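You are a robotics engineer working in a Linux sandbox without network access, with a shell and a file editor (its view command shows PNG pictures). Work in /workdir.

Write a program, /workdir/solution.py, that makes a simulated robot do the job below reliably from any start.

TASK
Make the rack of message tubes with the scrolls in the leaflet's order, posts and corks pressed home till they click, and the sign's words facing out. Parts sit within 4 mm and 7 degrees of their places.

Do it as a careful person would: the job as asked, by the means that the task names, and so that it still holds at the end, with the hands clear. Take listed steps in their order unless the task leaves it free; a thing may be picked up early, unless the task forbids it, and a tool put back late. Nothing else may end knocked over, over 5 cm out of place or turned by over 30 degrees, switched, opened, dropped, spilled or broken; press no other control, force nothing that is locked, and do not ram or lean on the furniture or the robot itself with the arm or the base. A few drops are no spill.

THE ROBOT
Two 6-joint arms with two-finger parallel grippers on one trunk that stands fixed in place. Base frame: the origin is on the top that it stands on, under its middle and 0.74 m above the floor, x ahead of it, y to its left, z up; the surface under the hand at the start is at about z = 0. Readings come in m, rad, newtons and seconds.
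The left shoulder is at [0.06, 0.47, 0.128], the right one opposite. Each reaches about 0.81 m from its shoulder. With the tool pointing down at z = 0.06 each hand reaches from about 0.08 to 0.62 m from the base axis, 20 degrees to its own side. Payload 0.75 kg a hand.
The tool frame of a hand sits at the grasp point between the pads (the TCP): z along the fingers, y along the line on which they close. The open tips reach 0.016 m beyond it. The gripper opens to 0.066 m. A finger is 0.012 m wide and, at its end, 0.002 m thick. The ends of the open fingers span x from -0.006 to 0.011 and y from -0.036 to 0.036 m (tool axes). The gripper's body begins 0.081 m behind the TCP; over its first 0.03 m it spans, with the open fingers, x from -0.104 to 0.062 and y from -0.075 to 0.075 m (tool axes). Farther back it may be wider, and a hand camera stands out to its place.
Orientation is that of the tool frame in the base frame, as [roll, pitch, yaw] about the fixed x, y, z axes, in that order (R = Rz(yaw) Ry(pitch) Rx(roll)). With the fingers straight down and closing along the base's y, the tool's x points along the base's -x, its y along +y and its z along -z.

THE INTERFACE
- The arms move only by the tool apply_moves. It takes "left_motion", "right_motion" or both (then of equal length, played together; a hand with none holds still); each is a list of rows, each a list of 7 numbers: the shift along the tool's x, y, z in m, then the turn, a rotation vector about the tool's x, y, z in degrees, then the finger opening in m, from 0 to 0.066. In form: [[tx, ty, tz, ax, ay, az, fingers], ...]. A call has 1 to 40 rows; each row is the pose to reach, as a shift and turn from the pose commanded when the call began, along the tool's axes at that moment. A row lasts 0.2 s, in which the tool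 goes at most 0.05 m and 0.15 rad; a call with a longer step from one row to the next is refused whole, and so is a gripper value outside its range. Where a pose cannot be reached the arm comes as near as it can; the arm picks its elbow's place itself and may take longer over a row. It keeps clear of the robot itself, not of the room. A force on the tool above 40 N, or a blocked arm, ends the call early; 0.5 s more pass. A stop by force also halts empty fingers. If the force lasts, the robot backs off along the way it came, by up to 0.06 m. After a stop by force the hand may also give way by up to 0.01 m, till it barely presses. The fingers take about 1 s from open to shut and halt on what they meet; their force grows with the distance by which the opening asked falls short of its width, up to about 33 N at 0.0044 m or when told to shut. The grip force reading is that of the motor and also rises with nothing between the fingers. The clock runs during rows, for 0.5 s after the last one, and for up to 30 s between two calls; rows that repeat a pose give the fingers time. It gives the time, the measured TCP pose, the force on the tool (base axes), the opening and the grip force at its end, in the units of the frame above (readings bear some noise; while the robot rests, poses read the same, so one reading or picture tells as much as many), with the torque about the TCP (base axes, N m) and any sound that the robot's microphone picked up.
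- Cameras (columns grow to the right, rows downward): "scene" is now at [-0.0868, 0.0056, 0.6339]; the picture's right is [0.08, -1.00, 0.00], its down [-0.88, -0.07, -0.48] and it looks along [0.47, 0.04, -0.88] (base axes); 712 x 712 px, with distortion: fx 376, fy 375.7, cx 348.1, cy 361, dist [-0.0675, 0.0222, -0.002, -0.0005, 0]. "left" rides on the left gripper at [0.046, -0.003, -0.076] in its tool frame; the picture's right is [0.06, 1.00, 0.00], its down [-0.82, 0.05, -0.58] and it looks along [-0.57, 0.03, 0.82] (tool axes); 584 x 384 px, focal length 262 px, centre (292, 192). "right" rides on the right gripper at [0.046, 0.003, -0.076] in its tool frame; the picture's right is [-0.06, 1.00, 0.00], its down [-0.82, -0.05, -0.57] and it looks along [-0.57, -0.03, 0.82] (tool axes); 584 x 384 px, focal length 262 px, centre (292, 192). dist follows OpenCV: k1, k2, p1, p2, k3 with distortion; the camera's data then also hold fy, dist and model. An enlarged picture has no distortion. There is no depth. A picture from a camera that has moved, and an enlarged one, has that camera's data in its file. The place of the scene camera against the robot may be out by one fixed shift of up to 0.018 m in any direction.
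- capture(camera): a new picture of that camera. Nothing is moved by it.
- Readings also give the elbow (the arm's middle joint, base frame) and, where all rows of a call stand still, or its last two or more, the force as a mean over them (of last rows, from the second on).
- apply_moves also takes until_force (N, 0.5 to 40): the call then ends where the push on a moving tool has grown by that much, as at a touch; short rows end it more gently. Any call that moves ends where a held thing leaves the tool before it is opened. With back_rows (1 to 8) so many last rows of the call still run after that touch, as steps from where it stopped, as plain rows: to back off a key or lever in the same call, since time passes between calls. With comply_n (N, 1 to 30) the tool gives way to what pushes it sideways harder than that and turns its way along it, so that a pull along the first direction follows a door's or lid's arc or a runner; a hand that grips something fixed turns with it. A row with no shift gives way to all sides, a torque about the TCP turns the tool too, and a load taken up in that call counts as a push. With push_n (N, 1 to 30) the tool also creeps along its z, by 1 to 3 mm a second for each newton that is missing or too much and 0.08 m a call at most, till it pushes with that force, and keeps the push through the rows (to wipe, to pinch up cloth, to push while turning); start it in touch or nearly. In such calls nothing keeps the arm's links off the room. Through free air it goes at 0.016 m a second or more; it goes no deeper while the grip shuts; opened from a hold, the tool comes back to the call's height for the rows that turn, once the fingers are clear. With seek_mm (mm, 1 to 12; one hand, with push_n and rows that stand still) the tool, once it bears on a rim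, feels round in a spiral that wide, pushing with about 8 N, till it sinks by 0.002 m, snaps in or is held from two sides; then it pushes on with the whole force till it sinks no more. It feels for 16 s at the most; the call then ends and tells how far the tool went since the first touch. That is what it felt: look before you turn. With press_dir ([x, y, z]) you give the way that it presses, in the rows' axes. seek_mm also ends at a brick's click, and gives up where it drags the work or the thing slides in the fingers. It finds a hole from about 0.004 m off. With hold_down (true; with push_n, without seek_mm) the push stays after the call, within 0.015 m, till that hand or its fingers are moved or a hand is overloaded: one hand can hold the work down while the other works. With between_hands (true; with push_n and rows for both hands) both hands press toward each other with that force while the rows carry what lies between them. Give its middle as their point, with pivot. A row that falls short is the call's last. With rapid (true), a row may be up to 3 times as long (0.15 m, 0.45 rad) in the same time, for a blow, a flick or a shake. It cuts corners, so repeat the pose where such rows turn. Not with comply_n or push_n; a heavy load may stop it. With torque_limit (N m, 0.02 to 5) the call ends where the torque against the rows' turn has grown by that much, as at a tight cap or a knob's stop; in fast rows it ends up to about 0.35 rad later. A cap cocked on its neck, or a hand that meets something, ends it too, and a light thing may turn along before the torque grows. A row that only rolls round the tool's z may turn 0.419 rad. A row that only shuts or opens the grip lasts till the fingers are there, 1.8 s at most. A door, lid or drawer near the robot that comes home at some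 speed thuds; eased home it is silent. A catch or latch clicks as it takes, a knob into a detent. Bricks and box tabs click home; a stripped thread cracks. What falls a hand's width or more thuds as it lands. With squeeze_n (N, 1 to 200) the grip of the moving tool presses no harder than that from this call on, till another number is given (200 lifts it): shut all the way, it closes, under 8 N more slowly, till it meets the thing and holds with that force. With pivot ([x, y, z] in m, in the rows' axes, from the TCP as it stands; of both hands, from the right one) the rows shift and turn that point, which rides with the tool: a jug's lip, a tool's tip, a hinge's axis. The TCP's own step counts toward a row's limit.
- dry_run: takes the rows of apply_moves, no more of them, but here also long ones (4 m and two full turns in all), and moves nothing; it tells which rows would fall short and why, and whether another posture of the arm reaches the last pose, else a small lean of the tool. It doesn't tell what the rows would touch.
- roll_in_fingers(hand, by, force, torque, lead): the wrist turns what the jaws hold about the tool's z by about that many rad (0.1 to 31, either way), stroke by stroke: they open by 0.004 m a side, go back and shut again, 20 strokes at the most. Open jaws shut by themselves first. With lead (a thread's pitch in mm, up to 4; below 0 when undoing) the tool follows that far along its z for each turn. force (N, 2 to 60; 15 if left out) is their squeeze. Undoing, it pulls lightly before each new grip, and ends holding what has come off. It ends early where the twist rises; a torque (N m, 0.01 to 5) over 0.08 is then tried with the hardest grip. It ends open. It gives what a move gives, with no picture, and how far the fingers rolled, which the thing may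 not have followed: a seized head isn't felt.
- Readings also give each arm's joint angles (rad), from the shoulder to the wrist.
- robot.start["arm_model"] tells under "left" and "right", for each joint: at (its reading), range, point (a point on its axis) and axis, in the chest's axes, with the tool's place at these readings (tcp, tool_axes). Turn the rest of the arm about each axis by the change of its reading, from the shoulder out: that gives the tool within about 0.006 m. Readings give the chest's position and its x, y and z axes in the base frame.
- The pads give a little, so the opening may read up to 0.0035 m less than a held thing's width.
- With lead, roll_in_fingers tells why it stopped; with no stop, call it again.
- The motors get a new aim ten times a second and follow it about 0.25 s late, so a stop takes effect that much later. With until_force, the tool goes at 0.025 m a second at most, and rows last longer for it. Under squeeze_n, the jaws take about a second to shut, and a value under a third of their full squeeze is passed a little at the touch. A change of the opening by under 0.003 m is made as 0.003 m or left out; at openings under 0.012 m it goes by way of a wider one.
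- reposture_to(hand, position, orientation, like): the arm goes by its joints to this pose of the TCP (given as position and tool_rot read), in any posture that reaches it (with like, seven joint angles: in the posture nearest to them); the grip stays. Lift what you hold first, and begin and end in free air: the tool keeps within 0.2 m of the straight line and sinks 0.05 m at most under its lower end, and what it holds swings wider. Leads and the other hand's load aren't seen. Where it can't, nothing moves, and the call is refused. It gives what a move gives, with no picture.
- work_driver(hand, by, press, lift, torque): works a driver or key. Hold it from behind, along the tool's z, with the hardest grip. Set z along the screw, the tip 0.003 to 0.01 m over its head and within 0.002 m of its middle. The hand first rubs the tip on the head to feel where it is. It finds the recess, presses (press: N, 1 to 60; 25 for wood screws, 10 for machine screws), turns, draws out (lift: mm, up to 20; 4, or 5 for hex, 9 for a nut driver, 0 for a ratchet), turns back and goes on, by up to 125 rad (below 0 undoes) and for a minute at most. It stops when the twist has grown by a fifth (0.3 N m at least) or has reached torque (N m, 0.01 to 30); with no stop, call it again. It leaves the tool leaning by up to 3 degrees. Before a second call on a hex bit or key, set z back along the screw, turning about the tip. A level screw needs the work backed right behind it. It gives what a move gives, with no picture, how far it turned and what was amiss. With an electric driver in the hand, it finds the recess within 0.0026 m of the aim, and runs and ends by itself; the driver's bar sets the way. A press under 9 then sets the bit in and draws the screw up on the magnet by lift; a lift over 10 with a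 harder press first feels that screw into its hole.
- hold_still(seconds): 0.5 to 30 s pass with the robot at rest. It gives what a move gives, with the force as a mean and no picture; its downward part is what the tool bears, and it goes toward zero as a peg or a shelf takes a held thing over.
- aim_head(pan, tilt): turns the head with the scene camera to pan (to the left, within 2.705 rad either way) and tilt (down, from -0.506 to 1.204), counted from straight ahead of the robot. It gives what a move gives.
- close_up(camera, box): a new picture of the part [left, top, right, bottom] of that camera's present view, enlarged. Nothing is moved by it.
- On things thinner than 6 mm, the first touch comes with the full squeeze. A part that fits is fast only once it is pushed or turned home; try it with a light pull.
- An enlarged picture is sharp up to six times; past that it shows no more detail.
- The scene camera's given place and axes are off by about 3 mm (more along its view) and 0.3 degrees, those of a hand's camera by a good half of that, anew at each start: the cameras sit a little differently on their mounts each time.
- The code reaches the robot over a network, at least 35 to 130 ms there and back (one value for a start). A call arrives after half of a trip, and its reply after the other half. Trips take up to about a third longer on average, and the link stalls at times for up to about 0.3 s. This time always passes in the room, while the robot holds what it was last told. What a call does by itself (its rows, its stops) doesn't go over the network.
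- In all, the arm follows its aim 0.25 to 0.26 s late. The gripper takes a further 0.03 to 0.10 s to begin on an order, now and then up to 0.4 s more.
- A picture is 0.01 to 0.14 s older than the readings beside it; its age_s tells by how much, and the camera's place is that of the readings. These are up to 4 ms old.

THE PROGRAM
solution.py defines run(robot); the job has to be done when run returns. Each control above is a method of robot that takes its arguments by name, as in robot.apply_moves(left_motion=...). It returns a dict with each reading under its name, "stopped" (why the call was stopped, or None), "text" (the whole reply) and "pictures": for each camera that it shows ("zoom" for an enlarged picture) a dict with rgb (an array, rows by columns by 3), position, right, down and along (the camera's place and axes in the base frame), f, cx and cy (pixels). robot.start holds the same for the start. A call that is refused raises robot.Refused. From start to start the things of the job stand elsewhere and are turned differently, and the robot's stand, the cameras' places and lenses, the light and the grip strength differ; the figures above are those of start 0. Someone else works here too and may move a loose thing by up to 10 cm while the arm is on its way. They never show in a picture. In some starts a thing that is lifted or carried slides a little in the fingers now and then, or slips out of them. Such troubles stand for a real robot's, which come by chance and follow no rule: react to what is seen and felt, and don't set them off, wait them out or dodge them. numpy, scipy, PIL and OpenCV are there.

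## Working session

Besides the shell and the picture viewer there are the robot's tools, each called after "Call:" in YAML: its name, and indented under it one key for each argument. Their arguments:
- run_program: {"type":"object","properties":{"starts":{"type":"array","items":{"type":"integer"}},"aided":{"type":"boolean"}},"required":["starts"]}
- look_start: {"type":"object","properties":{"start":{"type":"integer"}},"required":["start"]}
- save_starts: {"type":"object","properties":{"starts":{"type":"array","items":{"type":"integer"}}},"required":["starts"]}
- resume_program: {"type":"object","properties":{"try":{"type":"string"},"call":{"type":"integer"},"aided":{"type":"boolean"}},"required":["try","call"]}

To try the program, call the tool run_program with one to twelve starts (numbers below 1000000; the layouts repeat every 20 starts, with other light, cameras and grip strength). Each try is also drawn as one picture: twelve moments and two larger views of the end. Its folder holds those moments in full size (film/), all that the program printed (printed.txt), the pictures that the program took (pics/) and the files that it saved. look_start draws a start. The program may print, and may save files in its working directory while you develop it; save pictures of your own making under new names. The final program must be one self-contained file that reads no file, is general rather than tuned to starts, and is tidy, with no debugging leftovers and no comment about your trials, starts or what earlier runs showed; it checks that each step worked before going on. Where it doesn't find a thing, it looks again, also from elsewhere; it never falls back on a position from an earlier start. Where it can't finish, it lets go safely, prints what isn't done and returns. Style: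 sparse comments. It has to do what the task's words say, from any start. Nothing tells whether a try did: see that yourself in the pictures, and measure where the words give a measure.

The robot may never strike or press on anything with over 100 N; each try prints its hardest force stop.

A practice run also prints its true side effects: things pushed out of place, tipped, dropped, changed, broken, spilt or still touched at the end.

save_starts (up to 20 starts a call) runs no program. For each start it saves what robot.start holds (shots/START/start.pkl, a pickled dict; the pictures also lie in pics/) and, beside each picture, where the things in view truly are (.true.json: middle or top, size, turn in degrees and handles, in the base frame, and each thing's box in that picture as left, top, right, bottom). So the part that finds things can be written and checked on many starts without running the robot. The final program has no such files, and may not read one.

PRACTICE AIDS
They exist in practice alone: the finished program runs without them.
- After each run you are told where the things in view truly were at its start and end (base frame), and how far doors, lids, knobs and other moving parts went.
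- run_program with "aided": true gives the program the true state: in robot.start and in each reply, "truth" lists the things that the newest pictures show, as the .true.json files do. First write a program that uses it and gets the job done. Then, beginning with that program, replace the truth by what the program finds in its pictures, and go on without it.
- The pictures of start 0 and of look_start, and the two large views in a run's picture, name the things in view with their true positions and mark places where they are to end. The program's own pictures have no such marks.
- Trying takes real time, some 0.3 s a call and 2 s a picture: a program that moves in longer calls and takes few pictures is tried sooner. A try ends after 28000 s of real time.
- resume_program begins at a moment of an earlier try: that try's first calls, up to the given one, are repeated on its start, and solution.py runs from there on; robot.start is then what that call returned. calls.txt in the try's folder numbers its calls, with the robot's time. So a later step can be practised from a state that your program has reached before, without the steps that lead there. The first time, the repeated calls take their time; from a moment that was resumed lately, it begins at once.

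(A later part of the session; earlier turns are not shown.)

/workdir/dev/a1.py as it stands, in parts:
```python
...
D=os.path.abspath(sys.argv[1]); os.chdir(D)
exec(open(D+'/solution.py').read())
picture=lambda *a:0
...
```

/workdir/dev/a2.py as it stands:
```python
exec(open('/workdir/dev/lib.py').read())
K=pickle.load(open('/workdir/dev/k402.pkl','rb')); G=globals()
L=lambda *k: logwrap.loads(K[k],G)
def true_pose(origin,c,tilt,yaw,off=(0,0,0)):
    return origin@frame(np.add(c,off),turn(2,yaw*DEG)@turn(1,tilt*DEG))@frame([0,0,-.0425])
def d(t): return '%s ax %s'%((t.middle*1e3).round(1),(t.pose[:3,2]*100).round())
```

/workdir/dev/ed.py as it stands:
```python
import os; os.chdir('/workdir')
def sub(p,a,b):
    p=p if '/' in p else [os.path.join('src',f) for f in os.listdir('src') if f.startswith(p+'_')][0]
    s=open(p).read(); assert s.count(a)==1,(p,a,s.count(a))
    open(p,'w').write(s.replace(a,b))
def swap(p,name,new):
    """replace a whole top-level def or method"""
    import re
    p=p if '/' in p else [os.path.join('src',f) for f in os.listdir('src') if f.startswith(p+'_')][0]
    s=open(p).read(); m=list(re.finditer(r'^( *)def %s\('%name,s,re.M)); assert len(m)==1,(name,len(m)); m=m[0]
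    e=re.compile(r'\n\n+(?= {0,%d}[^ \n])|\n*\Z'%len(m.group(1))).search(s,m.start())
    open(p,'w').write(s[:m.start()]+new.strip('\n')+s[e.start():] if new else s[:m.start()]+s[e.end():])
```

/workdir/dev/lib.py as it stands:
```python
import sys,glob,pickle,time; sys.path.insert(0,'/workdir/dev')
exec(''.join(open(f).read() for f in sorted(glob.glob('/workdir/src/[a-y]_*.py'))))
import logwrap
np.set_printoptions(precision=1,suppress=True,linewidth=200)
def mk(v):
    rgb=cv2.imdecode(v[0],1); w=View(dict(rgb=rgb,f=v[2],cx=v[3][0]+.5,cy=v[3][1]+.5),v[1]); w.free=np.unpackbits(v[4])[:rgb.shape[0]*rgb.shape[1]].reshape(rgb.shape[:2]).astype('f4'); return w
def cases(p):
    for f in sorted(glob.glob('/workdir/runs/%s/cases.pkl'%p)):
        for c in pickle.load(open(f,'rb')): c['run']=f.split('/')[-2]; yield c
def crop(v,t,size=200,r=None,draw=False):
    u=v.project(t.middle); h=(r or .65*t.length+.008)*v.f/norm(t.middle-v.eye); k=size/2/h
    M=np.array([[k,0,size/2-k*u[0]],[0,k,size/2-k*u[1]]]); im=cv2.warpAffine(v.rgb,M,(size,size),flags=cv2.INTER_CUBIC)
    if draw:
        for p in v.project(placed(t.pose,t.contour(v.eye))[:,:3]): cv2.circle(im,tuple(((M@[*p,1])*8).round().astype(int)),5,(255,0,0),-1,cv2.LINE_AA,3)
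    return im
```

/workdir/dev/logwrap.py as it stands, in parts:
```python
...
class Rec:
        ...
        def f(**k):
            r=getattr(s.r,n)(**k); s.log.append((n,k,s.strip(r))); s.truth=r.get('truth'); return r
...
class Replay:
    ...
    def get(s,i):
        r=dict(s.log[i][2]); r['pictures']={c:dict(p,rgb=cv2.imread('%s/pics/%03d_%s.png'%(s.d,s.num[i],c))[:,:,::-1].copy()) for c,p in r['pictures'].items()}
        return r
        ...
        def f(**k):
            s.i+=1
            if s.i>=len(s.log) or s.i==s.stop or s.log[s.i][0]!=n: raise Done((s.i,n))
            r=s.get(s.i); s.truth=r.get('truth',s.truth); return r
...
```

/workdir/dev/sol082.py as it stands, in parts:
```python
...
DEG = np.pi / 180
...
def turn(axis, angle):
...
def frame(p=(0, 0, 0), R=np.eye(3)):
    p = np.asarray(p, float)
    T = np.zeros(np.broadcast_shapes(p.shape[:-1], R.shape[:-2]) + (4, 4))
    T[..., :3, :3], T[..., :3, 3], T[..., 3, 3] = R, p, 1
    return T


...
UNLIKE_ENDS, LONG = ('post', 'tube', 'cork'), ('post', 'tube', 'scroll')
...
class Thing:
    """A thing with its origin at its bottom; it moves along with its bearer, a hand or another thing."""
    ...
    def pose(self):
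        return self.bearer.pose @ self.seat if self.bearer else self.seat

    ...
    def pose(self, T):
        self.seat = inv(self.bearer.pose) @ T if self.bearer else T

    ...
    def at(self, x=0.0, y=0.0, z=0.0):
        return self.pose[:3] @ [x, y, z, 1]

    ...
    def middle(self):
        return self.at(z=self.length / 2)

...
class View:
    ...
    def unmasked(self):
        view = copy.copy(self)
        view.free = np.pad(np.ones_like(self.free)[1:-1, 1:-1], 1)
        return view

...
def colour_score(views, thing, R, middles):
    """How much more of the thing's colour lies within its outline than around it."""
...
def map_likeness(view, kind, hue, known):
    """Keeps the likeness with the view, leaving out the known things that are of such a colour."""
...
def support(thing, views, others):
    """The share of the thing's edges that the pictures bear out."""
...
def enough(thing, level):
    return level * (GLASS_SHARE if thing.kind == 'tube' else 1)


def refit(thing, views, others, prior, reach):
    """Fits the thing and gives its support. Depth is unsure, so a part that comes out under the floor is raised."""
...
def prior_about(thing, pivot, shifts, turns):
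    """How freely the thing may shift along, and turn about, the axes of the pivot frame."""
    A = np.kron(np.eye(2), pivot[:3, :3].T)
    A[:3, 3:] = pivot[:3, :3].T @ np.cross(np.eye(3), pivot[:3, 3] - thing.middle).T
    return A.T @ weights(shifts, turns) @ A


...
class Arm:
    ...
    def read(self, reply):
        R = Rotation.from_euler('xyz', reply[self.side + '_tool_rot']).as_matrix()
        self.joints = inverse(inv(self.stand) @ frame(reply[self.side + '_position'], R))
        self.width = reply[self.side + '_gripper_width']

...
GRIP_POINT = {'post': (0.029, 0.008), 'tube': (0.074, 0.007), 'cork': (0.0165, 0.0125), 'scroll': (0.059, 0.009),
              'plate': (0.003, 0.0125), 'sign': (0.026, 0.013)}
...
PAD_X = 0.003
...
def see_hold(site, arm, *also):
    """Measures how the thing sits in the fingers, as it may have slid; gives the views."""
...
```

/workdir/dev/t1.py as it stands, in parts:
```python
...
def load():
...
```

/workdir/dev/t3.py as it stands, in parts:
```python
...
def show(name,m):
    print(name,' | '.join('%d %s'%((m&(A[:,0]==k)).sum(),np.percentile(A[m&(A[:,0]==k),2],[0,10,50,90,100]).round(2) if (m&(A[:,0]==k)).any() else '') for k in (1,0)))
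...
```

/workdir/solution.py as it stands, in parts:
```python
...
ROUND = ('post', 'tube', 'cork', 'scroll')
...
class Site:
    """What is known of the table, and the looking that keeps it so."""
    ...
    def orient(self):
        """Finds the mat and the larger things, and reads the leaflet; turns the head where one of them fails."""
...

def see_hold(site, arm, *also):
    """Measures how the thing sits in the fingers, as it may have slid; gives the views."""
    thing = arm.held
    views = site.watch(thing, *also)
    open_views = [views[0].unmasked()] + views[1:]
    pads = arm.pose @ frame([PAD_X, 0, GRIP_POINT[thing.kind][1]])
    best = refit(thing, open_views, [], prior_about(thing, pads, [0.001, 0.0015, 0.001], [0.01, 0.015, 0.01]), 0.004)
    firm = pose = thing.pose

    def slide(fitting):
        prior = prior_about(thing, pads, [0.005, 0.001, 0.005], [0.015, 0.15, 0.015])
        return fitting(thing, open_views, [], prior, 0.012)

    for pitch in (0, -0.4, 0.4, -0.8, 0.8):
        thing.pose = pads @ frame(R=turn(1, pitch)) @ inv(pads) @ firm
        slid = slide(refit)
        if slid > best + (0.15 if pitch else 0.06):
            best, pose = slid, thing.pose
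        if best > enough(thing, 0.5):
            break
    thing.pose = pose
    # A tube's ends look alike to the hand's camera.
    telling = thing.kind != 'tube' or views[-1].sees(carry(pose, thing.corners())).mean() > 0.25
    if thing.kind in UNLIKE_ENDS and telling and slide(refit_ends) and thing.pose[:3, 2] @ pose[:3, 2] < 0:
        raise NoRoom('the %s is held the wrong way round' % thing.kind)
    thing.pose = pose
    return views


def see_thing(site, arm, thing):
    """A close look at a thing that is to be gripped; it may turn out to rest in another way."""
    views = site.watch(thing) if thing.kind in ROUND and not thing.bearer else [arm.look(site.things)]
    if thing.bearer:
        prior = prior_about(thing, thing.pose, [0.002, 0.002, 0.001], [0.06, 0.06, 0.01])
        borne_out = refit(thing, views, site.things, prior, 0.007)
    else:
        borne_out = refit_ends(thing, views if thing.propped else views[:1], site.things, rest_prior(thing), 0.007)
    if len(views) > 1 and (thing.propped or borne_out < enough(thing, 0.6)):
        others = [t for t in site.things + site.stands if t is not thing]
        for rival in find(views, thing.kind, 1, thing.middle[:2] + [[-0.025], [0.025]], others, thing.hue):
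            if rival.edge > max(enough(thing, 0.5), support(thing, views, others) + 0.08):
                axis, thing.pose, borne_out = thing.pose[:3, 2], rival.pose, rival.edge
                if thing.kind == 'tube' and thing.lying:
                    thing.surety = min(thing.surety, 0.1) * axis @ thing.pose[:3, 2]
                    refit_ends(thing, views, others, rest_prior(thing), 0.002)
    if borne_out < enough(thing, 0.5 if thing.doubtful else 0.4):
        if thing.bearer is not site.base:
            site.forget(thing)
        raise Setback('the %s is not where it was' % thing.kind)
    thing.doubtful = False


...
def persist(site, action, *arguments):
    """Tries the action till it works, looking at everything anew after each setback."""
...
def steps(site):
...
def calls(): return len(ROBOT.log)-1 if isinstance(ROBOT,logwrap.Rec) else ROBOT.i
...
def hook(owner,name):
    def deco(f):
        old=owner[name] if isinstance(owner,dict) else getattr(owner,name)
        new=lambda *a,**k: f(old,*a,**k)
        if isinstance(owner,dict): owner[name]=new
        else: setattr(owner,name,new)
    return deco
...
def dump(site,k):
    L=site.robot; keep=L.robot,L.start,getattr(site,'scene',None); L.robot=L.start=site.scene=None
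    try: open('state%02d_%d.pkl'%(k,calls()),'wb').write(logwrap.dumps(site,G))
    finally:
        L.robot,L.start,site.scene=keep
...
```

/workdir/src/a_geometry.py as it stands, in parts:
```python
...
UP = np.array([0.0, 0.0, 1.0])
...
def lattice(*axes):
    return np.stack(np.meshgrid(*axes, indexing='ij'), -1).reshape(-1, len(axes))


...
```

View /workdir/v/a.png

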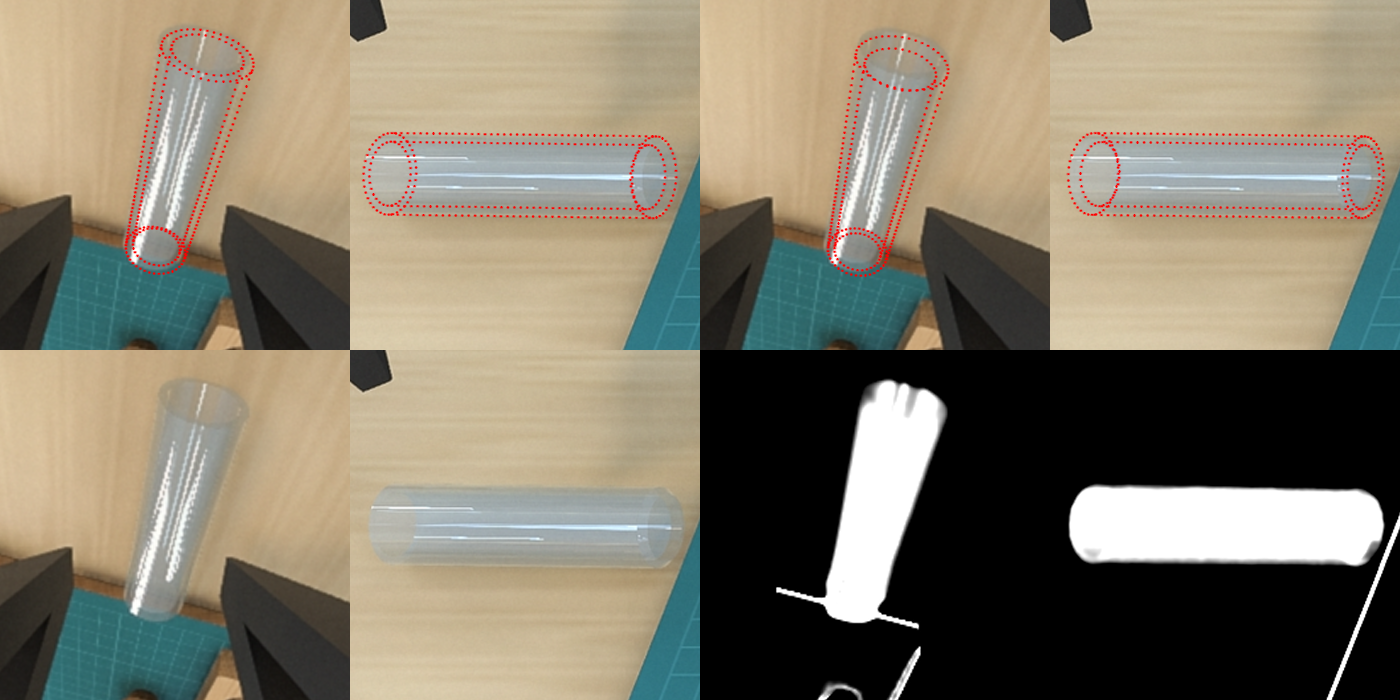

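```bash
cd /workdir; cat runs/0[5-8]*/printed.txt | sort | uniq -c | sort -rn | head -40; grep -l "tube has left" runs/0[4-8]*/printed.txt
cat > dev/a4.py <<'E'
exec(open('/workdir/dev/a2.py').read())
ims=[]
for call,c,tilt in ((288,(.38,.083,.1375),10),(297,(.384,.0875,.085),19),(307,(.386,.089,.074),19)):
    views,things,stands,before,after,tool,base,origin=L('hold',call)
    ov=[views[0].unmasked()]+views[1:]
    t=Thing('tube',after); print(call,'after',d(t),[round(support(t,[v],[]),2) for v in ov])
    pads=tool@frame([PAD_X,0,GRIP_POINT['tube'][1]]); res=[]
    for v in ov: map_likeness(v,'tube',None,[])
    print('colour',colour_score(views,t,t.pose[:3,:3],t.middle[None]))
    for pitch in np.arange(-.4,.41,.2):
        for sl in (-.012,0,.012):
            t.pose=pads@frame(R=turn(1,pitch))@inv(pads)@after@frame([0,0,sl])
            s=refit(t,ov,[],prior_about(t,pads,[.005,.001,.005],[.015,.15,.015]),.012); res.append((s,pitch,sl,t.pose))
    for s,p,sl,P in sorted(res,key=lambda r:-r[0])[:4]:
        t.pose=P; print('   %.2f %.1f %.3f'%(s,p,sl),d(t),[round(support(t,[v],[]),2) for v in ov],(inv(pads)@P)[:3,3]*1e3,colour_score(views,t,t.pose[:3,:3],t.middle[None])*100)
    t.pose=max(res,key=lambda r:r[0])[3]; ims+=[crop(v,t,300,draw=True) for v in views]
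    print(' true',(np.array(c)-[.365,.014,0])*1e3,tilt)
logwrap.show(ims,4)
E
python3 dev/a4.py
```

```text
     26 setback: the tube can't be gripped as it is needed
     24 setback: DROP scroll
     18 setback: DROP tube
     15 setback: the cork is not where it was
     13 setback: DROP cork
     12 setback: the tube is not where it was
     11 setback: DROP plate
      9 setback: the post is not where it was
      7 setback: the tube is held the wrong way round
      5 setback: the sign isn't seated
      5 setback: the scroll didn't go into its tube, which may be upside down
      5 setback: the fingers missed the scroll
      5 setback: no tube is to be seen
      5 setback: no sign is to be seen
      5 setback: no scroll is to be seen
      5 setback: DROP post
      4 setback: the tube has left its place
      4 setback: the scroll didn't go into its tube
      4 setback: the base is not where it was
      4 setback: no cork is to be seen
      3 setback: stopped in row 8 (left hand): the held thing left the tool; the commanded pose is now the measured one
      3 not done: too many setbacks; still to mount: 1 x tube, 5 x scroll, 5 x cork, 1 x sign
      2 setback: no room for the left hand with the tube
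      2 not done: too many setbacks; still to mount: 4 x scroll, 5 x cork, 1 x sign
      2 not done: too many setbacks; still to mount: 1 x sign
      2 not done too many setbacks
      1 setback: the sign has left its place
      1 setback: the sign didn't go into its slot
      1 setback: the scroll is not where it was
      1 setback: the right hand was held off its way
      1 setback: the cork has left its place
      1 setback: stopped in row 7 (left hand): the held thing left the tool; the commanded pose is now the measured one
      1 setback: no room for the right hand with the tube
      1 setback: no room for the right hand with the sign
      1 setback: no room for the right hand with the cork
      1 not done: too many setbacks; still to mount: 2 x tube, 5 x scroll, 5 x cork, 1 x sign
      1 CRASH KeyError('t')
runs/063_start203/printed.txt
runs/064_start203/printed.txt
runs/082_start402/printed.txt
runs/083_start402/printed.txt
288 after [ 20.4  76.  130.3] ax [  1.   3. 100.] [np.float64(0.31), np.float64(0.23)]Traceback (most recent call last):
  File "/workdir/dev/a4.py", line 9, in <module>
    print('colour',colour_score(views,t,t.pose[:3,:3],t.middle[None]))
                   ~~~~~~~~~~~~^^^^^^^^^^^^^^^^^^^^^^^^^^^^^^^^^^^^^^
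  File "<string>", line 618, in colour_score
TypeError: cannot unpack non-iterable NoneType object
```

View /workdir/v/a.png

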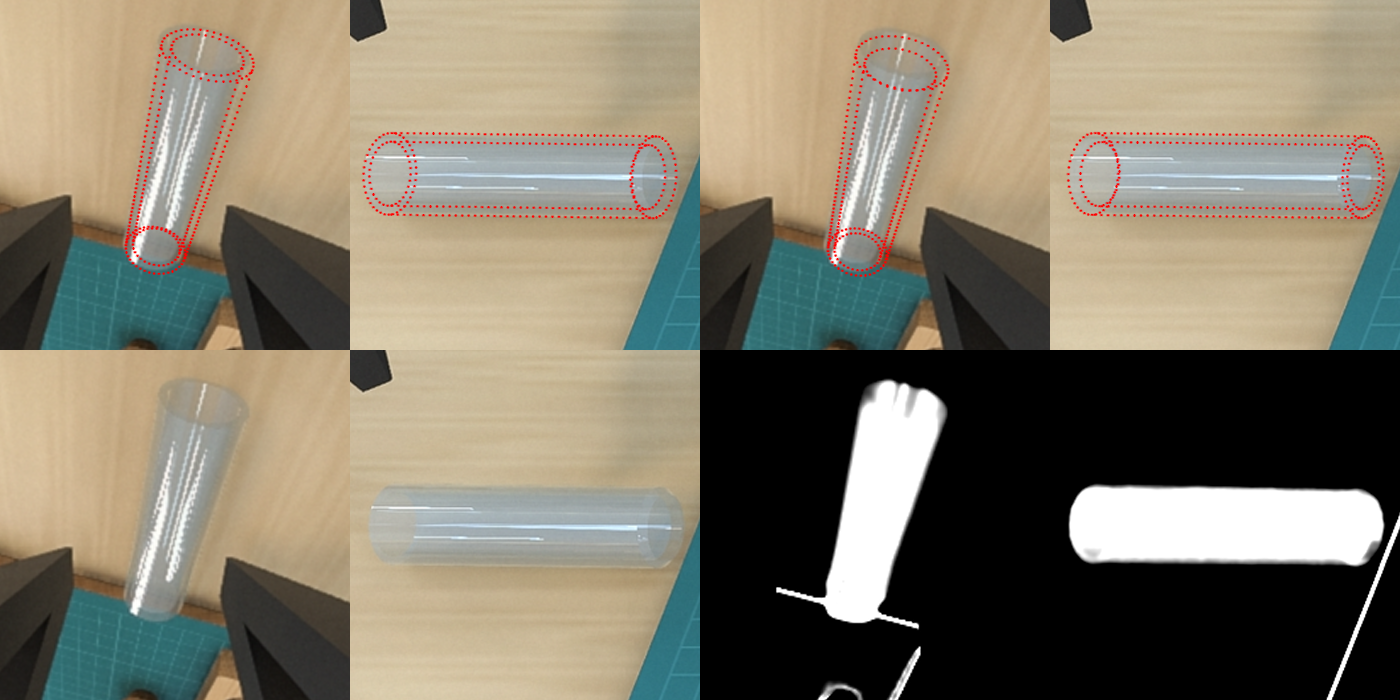

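```bash
cd /workdir; sed -i 's/for v in ov: map_likeness/for v in views: map_likeness/' dev/a4.py; python3 dev/a4.py && echo ok
```

```text
288 after [ 20.4  76.  130.3] ax [  1.   3. 100.] [np.float64(0.31), np.float64(0.23)]
colour [0.8]
   0.38 -0.2 0.012 [ 15.8  69.5 138.5] ax [ -7. -12.  99.] [np.float64(0.32), np.float64(0.45)] [-49.4   0.3  41.9] [99.2]
   0.36 -0.2 -0.012 [ 18.   72.4 114.9] ax [ -9. -13.  99.] [np.float64(0.33), np.float64(0.4)] [-71.1  -0.3  52. ] [67.6]
   0.35 -0.2 0.000 [ 16.8  70.6 130.1] ax [ -6. -12.  99.] [np.float64(0.31), np.float64(0.39)] [-56.9   0.5  45.9] [79.]
   0.32 0.0 -0.012 [ 18.2  73.4 114.6] ax [ -7. -10.  99.] [np.float64(0.31), np.float64(0.32)] [-71.   -0.1  52.9] [68.1]
 true [ 15.   69.  137.5] 10
297 after [20.7 76.1 77. ] ax [  1.   3. 100.] [np.float64(0.3), np.float64(0.15)]
colour [0.7]
   0.30 -0.4 0.012 [19.3 73.5 87.1] ax [-15. -25.  96.] [np.float64(0.36), np.float64(0.22)] [-52.8   0.4  32.8] [56.7]
   0.28 0.0 -0.012 [21.3 76.7 67. ] ax [ -1.  -2. 100.] [np.float64(0.32), np.float64(0.24)] [-66.1   0.7  52.1] [65.]
   0.27 -0.2 0.012 [19.3 72.9 85.8] ax [-14. -22.  96.] [np.float64(0.3), np.float64(0.23)] [-53.1  -0.1  35.4] [60.7]
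   0.26 0.0 0.012 [20.2 75.  89. ] ax [ -2.  -2. 100.] [np.float64(0.33), np.float64(0.15)] [-47.2   0.3  40.6] [98.2]
 true [19.  73.5 85. ] 19
307 after [21.7 75.4 65.9] ax [  2.   1. 100.] [np.float64(0.22), np.float64(0.19)]
colour [0.6]
   0.39 -0.4 0.012 [21.4 73.6 73.7] ax [-16. -28.  95.] [np.float64(0.35), np.float64(0.44)] [-52.3  -0.1  36.9] [53.]
   0.29 -0.2 0.012 [21.9 74.1 73.1] ax [-16. -27.  95.] [np.float64(0.25), np.float64(0.34)] [-53.   -0.4  37. ] [49.7]
   0.24 0.0 0.000 [21.1 74.3 66.6] ax [  2.  -2. 100.] [np.float64(0.26), np.float64(0.22)] [-51.8   1.9  52.5] [53.1]
   0.23 0.0 0.012 [20.3 72.1 76.8] ax [  6.   7. 100.] [np.float64(0.3), np.float64(0.12)] [-39.4   1.   51.4] [83.9]
 true [21. 75. 74.] 19
ok
```

```bash
cd /workdir; rm dev/k402.pkl.bak 2>/dev/null; mkdir -p dev/looks; cat > dev/lookset.py <<'E'
# replays an aided run and keeps every close look, with the truth
import sys,os,glob; sys.path.insert(0,'/workdir/dev')
D=os.path.abspath(sys.argv[1]); os.chdir(D)
exec(open(D+'/solution.py').read())
picture=lambda *a:0
REC=[]; LAST=[]
def pack(v): return (cv2.imencode('.png',v.rgb)[1],v.pose.copy(),v.f,v.centre.copy(),np.packbits(v.free>.5))
@hook(Site,'watch')
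def _(old,s,*a):
    LAST[:]=r=old(s,*a); return r
def keep(name,site,t,arm,f,*more):
    if t.kind not in ROUND or name=='inspect' and t.kind!='tube': return f()
    st=dict(before=t.pose.copy(),surety=t.surety,doubtful=t.doubtful,bearer=getattr(t.bearer,'kind',t.bearer and 'arm')); LAST[:]=[]
    try: return f()
    finally:
        if LAST: REC.append(dict(st,run=os.path.basename(D),call=calls(),ctx=name,kind=t.kind,hue=t.hue,after=t.pose.copy(),views=[pack(v) for v in LAST],others=[(x.kind,x.pose.copy()) for x in site.things if x is not t],stands=[(x.kind,x.pose.copy()) for x in site.stands],tool=arm and arm.pose.copy(),base=site.base.pose.copy(),more=more,truth=[(np.array(x['centre'])-OFF,x['tilt'],x['yaw']) for x in ROBOT.truth if t.kind in x['name']]))
@hook(G,'see_thing')
def _(old,site,arm,t): return keep('see',site,t,arm,lambda:old(site,arm,t))
@hook(G,'see_hold')
def _(old,site,arm,*a): return keep('hold',site,arm.held,arm,lambda:old(site,arm,*a))
@hook(G,'inspect')
def _(old,site,t,y): return keep('inspect',site,t,None,lambda:old(site,t,y),y)
try:
    ROBOT=logwrap.Replay(D); p=[x['centre'] for x in ROBOT.truth if 'plate' in x['name']][0]; OFF=np.array([p[0]+.095,p[1],0])
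    s=Site(ROBOT); s.orient()
    for st in list(steps(s))[:20]: persist(s,*st)
except BaseException as e: print(D[-12:],repr(e)[:80])
pickle.dump(REC,open('/workdir/dev/looks/%s.pkl'%os.path.basename(D),'wb'))
print(D[-12:],len(REC),flush=True)
E
python3 - <<'E'
import glob,pickle,os
for d in sorted(glob.glob('/workdir/runs/0[5-8]*')):
    if os.path.exists(d+'/log.pkl') and os.path.isdir(d+'/pics'):
        L=pickle.load(open(d+'/log.pkl','rb'))
        if L[0][2].get('truth') and L[0][2]['t']<1: print(d[14:],len(L),'D'*('DROP' in open(d+'/printed.txt').read()),end='; ')
E
df -h /workdir | tail -1
```

```text
054_start100 667 ; 054_start101 677 ; 054_start102 710 ; 054_start103 736 ; 054_start104 713 ; 054_start105 688 ; 054_start106 712 ; 054_start107 682 ; 055_start108 797 ; 055_start109 557 ; 055_start110 674 ; 055_start111 700 ; 055_start112 653 ; 055_start113 697 ; 055_start114 759 ; 055_start115 689 ; 057_start109 772 ; 057_start116 787 ; 057_start117 676 ; 057_start118 641 ; 057_start119 638 ; 057_start129 728 ; 057_start133 892 ; 057_start149 762 ; 058_start120 715 ; 058_start124 686 ; 058_start125 706 ; 058_start126 669 ; 058_start128 796 ; 058_start140 693 ; 058_start153 707 ; 058_start169 691 ; 061_start202 716 ; 061_start203 727 ; 066_start221 674 ; 066_start224 675 ; 066_start229 697 ; 066_start232 723 ; 066_start236 741 ; 066_start238 675 ; 067_start240 1043 D; 067_start245 1012 D; 067_start246 799 D; 067_start247 919 D; 067_start251 1017 D; 067_start254 866 D; 070_start260 891 D; 070_start261 1130 D; 070_start262 914 D; 070_start263 1009 D; 070_start264 1129 D; 070_start268 1031 D; 074_start15 308 ; 074_start17 332 ; 074_start3 416 ; 074_start37 333 ; 074_start6 511 ; 074_start9 373 ; 081_start17 1017 ; 081_start3 914 ; 081_start6 965 ; 081_start9 936 ;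 083_start402 518 ; /dev/vda        252G   24G   58G  30% /
```

```bash
cd /workdir; (ls -d runs/081_* runs/083_* runs/074_* runs/066_* runs/058_* runs/057_* runs/061_* runs/055_* runs/054_* | OMP_NUM_THREADS=1 OPENBLAS_NUM_THREADS=1 timeout 570 xargs -P2 -n1 python3 dev/lookset.py) 2>&1 | grep -v setback; du -sh dev/looks
```

```text
054_start101 40
054_start100 40
054_start102 44
054_start103 42
054_start104 43
054_start105 39
054_start106 41
054_start107 42
055_start108 46
055_start109 33
055_start110 40
055_start111 42
055_start112 42
055_start113 40
055_start114 43
055_start115 43
057_start109 42
057_start116 47
057_start117 41
057_start118 38
057_start119 38
057_start129 43
057_start149 42
057_start133 44
058_start120 40
058_start124 40
1.2G	dev/looks
```

```bash
cd /workdir; (for d in runs/083_* runs/081_* runs/074_* runs/061_* runs/066_* runs/058_start12[5-9] runs/058_start1[3-9]*; do echo $d; done | OMP_NUM_THREADS=1 OPENBLAS_NUM_THREADS=1 timeout 570 xargs -P2 -n1 python3 dev/lookset.py) 2>&1 | grep -v setback; du -sh dev/looks
```

```text
/081_start17 66
s/081_start3 55
083_start402 31
s/081_start9 59
s/081_start6 56
/074_start15 25
/074_start17 28
/074_start37 28
s/074_start3 30
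s/074_start9 33
s/074_start6 29
061_start202 46
061_start203 42
066_start221 40
066_start224 42
066_start229 43
066_start232 41
066_start236 45
066_start238 41
2.0G	dev/looks
```

```bash
cd /workdir; cat > dev/a5.py <<'E'
exec(open('/workdir/dev/lib.py').read())
def looks(pat='*'):
    for f in sorted(glob.glob('/workdir/dev/looks/%s.pkl'%pat)):
        yield from pickle.load(open(f,'rb'))
def err(r,P):
    t=Thing(r['kind'],P); best=None
    c,tl,yaw=min(r['truth'],key=lambda x:norm(x[0]-t.middle))
    own=np.arccos(P[2,2])/DEG
    if r['kind']=='scroll': own,tl=min(own,180-own),min(tl,180-tl)
    return (t.middle-c)*1e3,own-tl
E
cat > dev/a6.py <<'E'
exec(open('/workdir/dev/a5.py').read())
from collections import defaultdict
S=defaultdict(list)
for r in looks():
    if not r['truth']: continue
    e,a=err(r,r['after']); S[r['ctx'],r['kind']].append((norm(e),abs(a),r['run'],r['call'],e,a))
for k,v in S.items():
    E=np.array([x[:2] for x in v]); print(k,len(v),np.percentile(E,[50,90,99],axis=0).T)
    for x in sorted(v,key=lambda x:-max(x[0]/5,x[1]/6))[:12]:
        if x[0]>5 or x[1]>6: print('    ',*x[2:5],'%.0f'%x[5])
E
python3 dev/a6.py
```

```text
('see', 'post') 202 [[ 0.7  1.4 65.8]
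 [ 0.1  1.4  6.1]]
     055_start109 45 [78.   7.2 -0. ] 0
     066_start236 45 [ 41.  -64.2   0. ] 0
     057_start129 45 [ 24.  -61.3  -0.2] 0
     081_start6 45 [ 37.5 -50.9  -1. ] -1
     057_start118 87 [-0.2  1.1  0.9] -6
     081_start3 88 [0.1 0.4 2.4] -6
     074_start3 87 [0.1 0.5 2.4] -6
     054_start103 87 [0.2 0.2 1.3] -6
('hold', 'post') 208 [[0.7 1.5 2.5]
 [0.3 0.7 1.8]]
     054_start105 89 [ 1.   1.6 -4.7] 0
('see', 'tube') 262 [[0.7 1.7 5. ]
 [0.1 0.3 2.9]]
     074_start3 331 [-49.1  25.6  -0.7] 0
     083_start402 279 [-0.1 -8.5  6.6] -10
     081_start3 258 [ 5.  -0.4 -0.7] 0
('hold', 'tube') 293 [[  0.8   1.8   8.3]
 [  0.4 176.5 179.6]]
     081_start3 370 [1.4 0.3 1.8] -180
     081_start9 249 [-0.3 -0.2 -2. ] -180
     074_start9 303 [-0.4  0.4 -2.2] -180
     074_start9 344 [-0.1  0.  -2.3] -180
     074_start9 285 [ 0.3 -0.1 -1.6] -180
     081_start9 259 [-0.2  0.1 -2.3] -179
     074_start15 265 [-0.9 -0.  -0.7] -179
     074_start15 258 [-1.1 -0.4 -0. ] -179
     081_start6 337 [ 0.2 -0.1  0.7] -179
     081_start9 238 [-0.1 -0.3 -1.4] -179
     081_start17 260 [ 0.1 -0.4 -3.4] -178
     074_start9 352 [ 0.2  0.5 -2.4] -178
('inspect', 'tube') 229 [[  0.6   1.1   4.6]
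 [  0.2   0.5 179.8]]
     074_start15 303 [-0.6 -0.6 -1.5] -180
     081_start3 383 [1.2 0.1 0.5] -180
     074_start37 328 [ 0.1  0.2 -2.5] -180
     081_start9 274 [ 0.1 -0.  -2.3] -180
     074_start17 327 [-0.5 -0.3 -1.2] -180
     074_start6 506 [-0.9  0.3 -1.3] -180
     074_start17 275 [-0.4 -0.1 -1. ] -179
     081_start6 353 [ 0.6  0.2 -1.1] -179
     081_start17 275 [ 0.5 -0.2 -0.8] -179
     074_start37 299 [ 0.2 -0.1 -0.5] -179
     081_start17 303 [ 0.7  0.1 -0.6] -179
     074_start9 310 [-0.1  0.2 -3.7] -174
('hold', 'scroll') 217 [[0.7 1.1 1.7]
 [0.4 0.8 2.1]]
     081_start3 563 [ -0.7  -0.2 -11.4] -5
('see', 'cork') 216 [[125.9 421.5 493.2]
 [  0.2   0.4 179.9]]
     055_start114 604 [  22.3 -509.9  -95.8] 180
     055_start114 562 [  81.6 -484.8  -96.4] 180
     054_start102 590 [ -24.9 -484.7  -96.1] 180
     081_start6 761 [  56.7 -473.4  -86.2] 0
     054_start106 529 [  54.8 -471.1  -85.8] 0
     057_start116 470 [   1.8 -468.2  -86. ] 0
     058_start120 598 [  18.6 -451.7  -92.9] 65
     054_start100 577 [  19.5 -451.   -93.7] 65
     054_start107 503 [ -16.8 -441.   -86.1] 0
     054_start105 548 [  71.  -433.1  -86.3] 0
     055_start113 483 [ 124.7 -420.1  -86. ] 0
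     057_start133 486 [ 123.7 -420.   -86. ] 0
('hold', 'cork') 217 [[ 51.9 125.6 384.7]
 [  0.5   2.   82. ]]
     083_start402 472 [ -70.4 -668.2   20.4] 0
     055_start114 630 [ -73.1 -389.1  -65. ] 1
     054_start102 618 [ -73.4 -385.5  -63.4] 2
     061_start202 625 [ -75.2 -301.7  -65.4] 0
     061_start202 449 [   2.7 -236.7  118.9] 0
     054_start107 437 [ -87.4 -181.2  119.1] 0
     066_start236 635 [-154.5 -159.9  -66.6] 0
     054_start102 599 [-150.6 -164.   -60.2] 90
     058_start124 418 [ -93.8 -175.4  116.5] 0
     055_start114 613 [-154.4 -158.5  -64.1] 90
     054_start104 447 [ -92.8 -175.   117.4] 0
     066_start224 421 [ -89.7 -174.4  118.3] 0
('see', 'scroll') 11 [[ 1.  13.8 21.2]
 [ 0.   6.9 39.4]]
     081_start9 510 [-2.1  7.2 20.7] -43
     081_start3 548 [ -3.5 -13.    3.2] -1
     081_start3 554 [ -3.  -11.2   2.9] -7
```

```bash
cd /workdir; cat > dev/a7.py <<'E'
exec(open('/workdir/dev/a5.py').read())
def old(thing,views,tool):
    open_views = [views[0].unmasked()] + views[1:]
    pads = tool @ frame([PAD_X, 0, GRIP_POINT[thing.kind][1]])
    best = refit(thing, open_views, [], prior_about(thing, pads, [0.001, 0.0015, 0.001], [0.01, 0.015, 0.01]), 0.004)
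    firm = pose = thing.pose
    def slide(fitting):
        prior = prior_about(thing, pads, [0.005, 0.001, 0.005], [0.015, 0.15, 0.015])
        return fitting(thing, open_views, [], prior, 0.012)
    for pitch in (0, -0.4, 0.4, -0.8, 0.8):
        thing.pose = pads @ frame(R=turn(1, pitch)) @ inv(pads) @ firm
        slid = slide(refit)
        if slid > best + (0.15 if pitch else 0.06):
            best, pose = slid, thing.pose
        if best > enough(thing, 0.5):
            break
    thing.pose = pose
    return best
def table(thing,views,tool):
    """all hypotheses, for trying rules offline"""
    open_views = [views[0].unmasked()] + views[1:]
    pads = tool @ frame([PAD_X, 0, GRIP_POINT[thing.kind][1]])
    for v in views: map_likeness(v,thing.kind,thing.hue,[])
    col=lambda: colour_score(views,thing,thing.pose[:3,:3],thing.middle[None])[0]
    best = refit(thing, open_views, [], prior_about(thing, pads, [0.001, 0.0015, 0.001], [0.01, 0.015, 0.01]), 0.004)
    firm=thing.pose; out={'firm':(best,col(),firm)}
    for pitch in (0,-.2,.2,-.4,.4,-.8,.8):
        for sl in (0,.012,-.012) if abs(pitch)<.5 else (0,):
            thing.pose = pads @ frame(R=turn(1, pitch)) @ inv(pads) @ firm @ frame([0,0,sl])
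            s=refit(thing,open_views,[],prior_about(thing, pads, [0.005, 0.001, 0.005], [0.015, 0.15, 0.015]),.012)
            out[pitch,sl]=(s,col(),thing.pose)
    return out
if __name__=='__main__':
    part=int(sys.argv[1]); rng=np.random.default_rng(part); OUT=[]; t0=time.time()
    for i,r in enumerate(r for r in looks() if r['ctx']=='hold' and r['kind']=='tube'):
        if i%2!=part: continue
        e,a=err(r,r['after'])
        bad=r['run']=='083_start402' and r['call']>280
        if abs(a)>20 and not bad or norm(e)>4 and not bad: 
            if abs(a)<20: print(r['run'],r['call'],e,a)
            continue
        views=[mk(v) for v in r['views']]; pads=r['tool']@frame([PAD_X,0,GRIP_POINT['tube'][1]])
        for k in range(1 if bad else 2):
            p,s=(0,0) if bad or k==0 else (rng.normal()*.25,rng.normal()*.008)
            t=Thing('tube',pads@frame(R=turn(1,p))@inv(pads)@r['before' if bad or k==0 else 'after']@frame([0,0,s]))
            OUT.append(dict(run=r['run'],call=r['call'],k=k,p=p,s=s,ref=r['after'],truth=r['truth'],kind='tube',bad=bad,tab=table(t,views,r['tool'])))
        if time.time()-t0>540: break
    pickle.dump(OUT,open('/workdir/dev/holdtab%d.pkl'%part,'wb')); print(len(OUT),time.time()-t0)
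E
export OMP_NUM_THREADS=1 OPENBLAS_NUM_THREADS=1; python3 dev/a7.py 0 & python3 dev/a7.py 1; wait
```

```text
252 112.306720495224
074_start3 378 [ 2.4  1.9 -3.7] 0.7899902649908341
254 115.37858867645264
```

```bash
cd /workdir; cat > dev/a8.py <<'E'
exec(open('/workdir/dev/a5.py').read())
R=sum((pickle.load(open('/workdir/dev/holdtab%d.pkl'%p,'rb')) for p in (0,1)),[])
def old(T):
    best,_,pose=T['firm']
    for p in (0,-.4,.4,-.8,.8):
        s,_,P=T[p,0]
        if s>best+(.15 if p else .06): best,pose=s,P
        if best>.39: break
    return pose,best
def rule(order,m0,m1,stop,cw=0,rel=False):
    def f(T):
        s,c,pose=T['firm']; best=s+cw*c; sup=s
        for k in order:
            s,c,P=T[k]; m=m0 if k==(0,0) else m1
            if s+cw*c>best+m*(sup if rel else 1): best,pose,sup=s+cw*c,P,s
            if sup>stop: break
        return pose,sup
    return f
def allof(order,m0,m1,stop,cw=0):
    def f(T):
        sc={k:T[k][0]+cw*T[k][1]-(0 if k=='firm' else m0 if k==(0,0) else m1) for k in T}
        k=max(['firm',(0,0)],key=sc.get)
        if T[k][0]<stop: k=max(['firm']+order,key=sc.get)
        return T[k][2],T[k][0]
    return f
def wrong(r,P):
    e,a=err(r,P)
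    if r['bad']: return norm(e)>4 or abs(a)>4
    ang=np.arccos(min(1,P[:3,2]@r['ref'][:3,2]))/DEG
    return norm(e)>4.5 or ang>4
def ev(name,f):
    o=[(r,*f(r['tab'])) for r in R]
    print('%-28s'%name,'plain',sum(wrong(r,P) for r,P,s in o if r['k']==0 and not r['bad']),'perturbed',sum(wrong(r,P) for r,P,s in o if r['k']),'/',sum(r['k'] for r in R),'402:',[int(wrong(r,P)) for r,P,s in o if r['bad']],
      'sup right',np.percentile([s for r,P,s in o if not wrong(r,P)],[1,5,50]).round(2).tolist(),'wrong',np.percentile([s for r,P,s in o if wrong(r,P)],[10,50,90]).round(2).tolist())
ev('old',old)
A=[(0,0)]+[(p,s) for p in (0,-.2,.2,-.4,.4) for s in (0,.012,-.012) if (p,s)!=(0,0)]+[(-.8,0),(.8,0)]
B=[(p,0) for p in (0,-.2,.2,-.4,.4,-.8,.8)]
for stop in (.39,.45,.55,1):
  for m1 in (.06,.1):
    for cw in (0,.15,.3):
        ev('all A %s %s %s'%(stop,m1,cw),allof(A,.05,m1,stop,cw))
ev('all B',allof(B,.05,.06,.45,.15))
E
python3 dev/a8.py
```

```text
old                          plain 10 perturbed 61 / 251 402: [1, 1, 1, 1] sup right [0.32, 0.43, 0.56] wrong [0.25, 0.36, 0.45]
all A 0.39 0.06 0            plain 10 perturbed 25 / 251 402: [0, 0, 0, 0] sup right [0.33, 0.43, 0.56] wrong [0.36, 0.42, 0.47]
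all A 0.39 0.06 0.15         plain 11 perturbed 25 / 251 402: [0, 0, 0, 0] sup right [0.33, 0.43, 0.56] wrong [0.36, 0.41, 0.47]
all A 0.39 0.06 0.3          plain 11 perturbed 26 / 251 402: [0, 0, 0, 0] sup right [0.33, 0.43, 0.56] wrong [0.36, 0.41, 0.47]
all A 0.39 0.1 0             plain 10 perturbed 25 / 251 402: [0, 0, 0, 0] sup right [0.33, 0.43, 0.56] wrong [0.36, 0.42, 0.47]
all A 0.39 0.1 0.15          plain 10 perturbed 25 / 251 402: [1, 0, 0, 0] sup right [0.35, 0.43, 0.56] wrong [0.36, 0.41, 0.47]
all A 0.39 0.1 0.3           plain 10 perturbed 26 / 251 402: [1, 0, 0, 0] sup right [0.35, 0.43, 0.56] wrong [0.34, 0.41, 0.47]
all A 0.45 0.06 0            plain 10 perturbed 13 / 251 402: [0, 0, 0, 0] sup right [0.33, 0.45, 0.56] wrong [0.35, 0.43, 0.48]
all A 0.45 0.06 0.15         plain 11 perturbed 12 / 251 402: [0, 0, 0, 0] sup right [0.33, 0.45, 0.56] wrong [0.35, 0.43, 0.48]
all A 0.45 0.06 0.3          plain 11 perturbed 14 / 251 402: [0, 0, 0, 0] sup right [0.33, 0.45, 0.56] wrong [0.34, 0.42, 0.48]
all A 0.45 0.1 0             plain 10 perturbed 14 / 251 402: [0, 0, 0, 0] sup right [0.33, 0.45, 0.56] wrong [0.35, 0.42, 0.48]
all A 0.45 0.1 0.15          plain 10 perturbed 14 / 251 402: [1, 0, 0, 0] sup right [0.36, 0.44, 0.56] wrong [0.34, 0.42, 0.48]
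all A 0.45 0.1 0.3           plain 10 perturbed 15 / 251 402: [1, 0, 0, 0] sup right [0.36, 0.44, 0.56] wrong [0.32, 0.41, 0.48]
all A 0.55 0.06 0            plain 10 perturbed 8 / 251 402: [0, 0, 0, 0] sup right [0.33, 0.45, 0.56] wrong [0.35, 0.41, 0.48]
all A 0.55 0.06 0.15         plain 11 perturbed 7 / 251 402: [0, 0, 0, 0] sup right [0.33, 0.45, 0.56] wrong [0.35, 0.41, 0.48]
all A 0.55 0.06 0.3          plain 11 perturbed 9 / 251 402: [0, 0, 0, 0] sup right [0.33, 0.45, 0.56] wrong [0.33, 0.41, 0.48]
all A 0.55 0.1 0             plain 10 perturbed 9 / 251 402: [0, 0, 0, 0] sup right [0.33, 0.45, 0.56] wrong [0.35, 0.41, 0.48]
all A 0.55 0.1 0.15          plain 10 perturbed 9 / 251 402: [1, 0, 0, 0] sup right [0.36, 0.45, 0.56] wrong [0.32, 0.41, 0.47]
all A 0.55 0.1 0.3           plain 10 perturbed 10 / 251 402: [1, 0, 0, 0] sup right [0.36, 0.44, 0.56] wrong [0.31, 0.4, 0.46]
all A 1 0.06 0               plain 10 perturbed 8 / 251 402: [0, 0, 0, 0] sup right [0.33, 0.45, 0.56] wrong [0.35, 0.41, 0.48]
all A 1 0.06 0.15            plain 11 perturbed 7 / 251 402: [0, 0, 0, 0] sup right [0.33, 0.45, 0.56] wrong [0.35, 0.41, 0.48]
all A 1 0.06 0.3             plain 11 perturbed 9 / 251 402: [0, 0, 0, 0] sup right [0.33, 0.45, 0.56] wrong [0.33, 0.41, 0.48]
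all A 1 0.1 0                plain 10 perturbed 9 / 251 402: [0, 0, 0, 0] sup right [0.33, 0.45, 0.56] wrong [0.35, 0.41, 0.48]
all A 1 0.1 0.15             plain 10 perturbed 9 / 251 402: [1, 0, 0, 0] sup right [0.36, 0.45, 0.56] wrong [0.32, 0.41, 0.47]
all A 1 0.1 0.3              plain 10 perturbed 10 / 251 402: [1, 0, 0, 0] sup right [0.36, 0.44, 0.56] wrong [0.31, 0.4, 0.46]
all B                        plain 11 perturbed 44 / 251 402: [1, 1, 1, 1] sup right [0.38, 0.45, 0.56] wrong [0.31, 0.41, 0.46]
```

```bash
cd /workdir; python3 - <<'E'
exec(open('/workdir/dev/ed.py').read())
sub('h','''    firm = pose = thing.pose

    def slide(fitting):
        prior = prior_about(thing, pads, [0.005, 0.001, 0.005], [0.015, 0.15, 0.015])
        return fitting(thing, open_views, [], prior, 0.012)

    for pitch in (0, -0.4, 0.4, -0.8, 0.8):
        thing.pose = pads @ frame(R=turn(1, pitch)) @ inv(pads) @ firm
        slid = slide(refit)
        if slid > best + (0.15 if pitch else 0.06):
            best, pose = slid, thing.pose
        if best > enough(thing, 0.5):
            break
''','''    firm = pose = thing.pose
    long, bar = thing.kind in LONG, best + 0.06

    def slide(fitting):
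        prior = prior_about(thing, pads, [0.005, 0.001, 0.005], [0.015, 0.15, 0.015])
        return fitting(thing, open_views, [], prior, 0.012)

    for pitch, along in lattice([0, -0.2, 0.2, -0.4, 0.4, -0.8, 0.8], [0, 0.012, -0.012] if long else [0]):
        thing.pose = pads @ frame(R=turn(1, pitch)) @ inv(pads) @ firm @ frame(along * UP)
        slid = slide(refit)
        if slid > max(best, bar) + (0.09 if pitch and not long else 0):
            best, pose = slid, thing.pose
        if best > 0.5 and not (pitch or along):
            break
''')
E
grep -n "def lattice" -A4 src/a_geometry.py
cat > dev/a9.py <<'E'
exec(open('/workdir/dev/a5.py').read())
exec(open('/workdir/dev/a7.py').read().split('def table')[0])
class S:
    def __init__(s,v): s.v=v
    def watch(s,*a): return s.v
class A: pass
rng=np.random.default_rng(1)
for kind in sys.argv[1:]:
    n=0; bad=np.zeros((2,2),int); cpu=np.zeros(2); sup=[]
    for r in looks():
        if r['ctx']!='hold' or r['kind']!=kind or r['run'][:3] in('081','074'): continue
        views=[mk(v) for v in r['views']]; pads=r['tool']@frame([PAD_X,0,GRIP_POINT[kind][1]]); n+=1
        for k in range(2):
            p,s=(rng.normal()*.25,rng.normal()*(.008 if kind in LONG else .002))
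            P=r['before'] if k==0 else pads@frame(R=turn(1,p))@inv(pads)@r['after']@frame([0,0,s])
            for j in range(2):
                t=Thing(kind,P.copy(),r['hue']); t.surety=.1; t0=time.process_time()
                if j==0: s_=old(t,views,r['tool']); sup+=[s_]*(k==0)
                else:
                    a=A(); a.held=t; a.pose=r['tool']
                    try: see_hold(S(views),a)
                    except NoRoom: print('noroom',r['run'],r['call'],k); continue
                cpu[j]+=(time.process_time()-t0)*(k==0)
                e=norm(t.at()-r['after'][:3,3]); ang=np.arccos(min(1,t.pose[:3,2]@r['after'][:3,2]))/DEG
                w=e>.003 or ang>4; bad[k,j]+=w
                if w and k==0 and j: print(kind,r['run'],r['call'],(t.at()-r['after'][:3,3])*1e3,'%.1f'%ang,err(r,r['after']),err(r,t.pose))
    print(kind,n,'plain old/new',bad[0],'perturbed',bad[1],'cpu',cpu/n,np.percentile(sup,[1,10,50])*100)
E
export OMP_NUM_THREADS=1 OPENBLAS_NUM_THREADS=1; python3 dev/a9.py tube cork & python3 dev/a9.py post scroll; wait
```

```text
84:def lattice(*axes):
85-    return np.stack(np.meshgrid(*axes, indexing='ij'), -1).reshape(-1, len(axes))
86-
87-
88-def segment(a, b, step):
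noroom 055_start108 97 1
post 162 plain old/new [0 0] perturbed [38 11] cpu [0. 0.] [64.5 71.7 75.9]
scroll 165 plain old/new [0 0] perturbed [48 32] cpu [0. 0.] [71.1 75.6 83. ]
noroom 054_start103 268 0
noroom 054_start103 268 1
tube 055_start109 317 [-44.  -74.7   3.8] 178.4 (array([ 0.2, -0.5, -2.6]), np.float64(-2.0398269236112583)) (array([-0.9, -1.9, -0.6]), np.float64(0.4767273513631807))
tube 055_start109 322 [  0.9   1.7 -84.8] 178.7 (array([ 0. , -0.7,  0.5]), np.float64(-0.1010059366113012)) (array([-0.1, -0.9,  0.7]), np.float64(-177.2401508674186))
tube 055_start109 365 [-44.2 -74.5   3.6] 178.3 (array([ 0.1, -0.4, -3.1]), np.float64(-2.1581953977835866)) (array([-0.9, -1.8, -1.5]), np.float64(0.43854455431049644))
tube 055_start109 370 [  1.2   0.5 -84.5] 178.7 (array([0.5, 0.2, 0.2]), np.float64(0.2582749834915887)) (array([0.3, 0.1, 0.6]), np.float64(-177.41705935688688))
tube 055_start109 413 [-43.6 -75.2   1.7] 179.5 (array([ 0.2, -0.4, -3.1]), np.float64(-2.1060328265337915)) (array([-0.6, -2.1, -4.3]), np.float64(1.8923631747614564))
tube 055_start109 440 [ -0.1   0.3 -85.8] 179.5 (array([ 0.2, -0.4,  0.6]), np.float64(0.5331219163997787)) (array([-0. , -0.4, -0.3]), np.float64(-178.7729681148238))
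tube 055_start109 477 [-44.6 -74.5   5.7] 179.6 (array([ 0.1, -0.6, -3.9]), np.float64(-4.072257759214011)) (array([-1. , -2.3, -4.3]), np.float64(4.121818212249266))
tube 055_start109 492 [  1.    2.5 -84.3] 175.8 (array([-0.3, -0.7, -0.3]), np.float64(-0.34376192360133473)) (array([-0.6, -1.3,  0.3]), np.float64(-175.69138751339378))
tube 055_start109 535 [-44.6 -74.6   6.5] 179.4 (array([ 0.3, -1.6, -3.1]), np.float64(-5.586564518470098)) (array([-0.7, -3.7, -4.5]), np.float64(5.142563501972504))
tube 055_start109 540 [  1.5   2.  -85.6] 175.4 (array([-0.2, -0.2,  1.6]), np.float64(0.07157810215014138)) (array([-0.6, -1.7,  0.8]), np.float64(-174.47318355531314))
tube 057_start109 242 [-2.  -4.8 30.9] 43.1 (array([ 0.4,  0.6, -0. ]), np.float64(0.5849083785815594)) (array([ -7.5, -13.8,   1.7]), np.float64(43.6907375288358))
tube 057_start109 356 [-1.6 -4.3 29.9] 42.4 (array([ 0.1,  1.4, -0.6]), np.float64(0.4533427750348409)) (array([ -7.7, -12.5,   0.7]), np.float64(42.806539822113905))
tube 083_start402 288 [-0.9  0.3  8.7] 11.2 (array([ 5.4,  8. , -6.7]), np.float64(-8.268003253330026)) (array([0.5, 1.1, 1.4]), np.float64(-0.5335001684764809))
tube 083_start402 297 [ 5.6 10.4 11.5] 20.8 (array([ 1.7,  3.1, -8. ]), np.float64(-16.975635324604948)) (array([-0. ,  0.2,  1.2]), np.float64(-0.06013885824765808))
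tube 083_start402 301 [ 7.9 10.1 11.4] 20.7 (array([ 1.2,  2.1, -8.4]), np.float64(-17.870035223741873)) (array([ 0.8, -0.4,  0.7]), np.float64(-1.1987904054197784))
tube 083_start402 307 [ 7.5 10.2 10. ] 19.6 (array([ 0.7,  1.4, -8.1]), np.float64(-17.755656388722542)) (array([ 0.4, -0.5, -0.4]), np.float64(-0.34713077492778055))
tube 206 plain old/new [10 16] perturbed [68 10] cpu [0.  0.2] [24.2 44.6 55.7]
cork 054_start104 604 [-0.5  0.7 -1.4] 5.5 (array([-0.2, -0.3,  1.4]), np.float64(0.601668251677583)) (array([-0.2, -0.5, -0. ]), np.float64(5.536322270925069))
cork 055_start108 544 [ 0.6 -1.   0.1] 4.7 (array([-0.3,  1.9, -0.1]), np.float64(-9.758822754982306)) (array([-0.1,  1.7, -0. ]), np.float64(-5.170781704138617))
cork 057_start133 495 [-1.5 -4.3 -3.7] 29.4 (array([ -1.3, -81.8,  34.4]), np.float64(29.558487448898713)) (array([ -1.1, -81.3,  32. ]), np.float64(0.2019251375568213))
cork 057_start133 813 [ 1.9  7.3 -2.6] 26.6 (array([ -2.6, -43.8,  36.4]), np.float64(39.50715163433116)) (array([ -1.4, -40.7,  36. ]), np.float64(12.923443596366987))
cork 058_start120 631 [-3.1 -2.9  1.7] 4.2 (array([   1.7, -117.1,   31.9]), np.float64(4.286952253007352)) (array([  -0.8, -119.6,   33.6]), np.float64(0.24782006908646168))
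cork 061_start202 563 [ 1.8 -3.2  4.3] 28.2 (array([ 0.4,  1. , -0.8]), np.float64(-28.772146899046916)) (array([-0.1,  1.7,  1.5]), np.float64(-0.5649524785823914))
cork 066_start224 581 [-0.5  0.8 -1.2] 6.0 (array([0.1, 0.2, 1.6]), np.float64(0.3648198964216622)) (array([0.1, 0.1, 0.3]), np.float64(5.6254455215241785))
cork 196 plain old/new [7 7] perturbed [97 93] cpu [0. 0.] [50.3 57.5 66.1]
```

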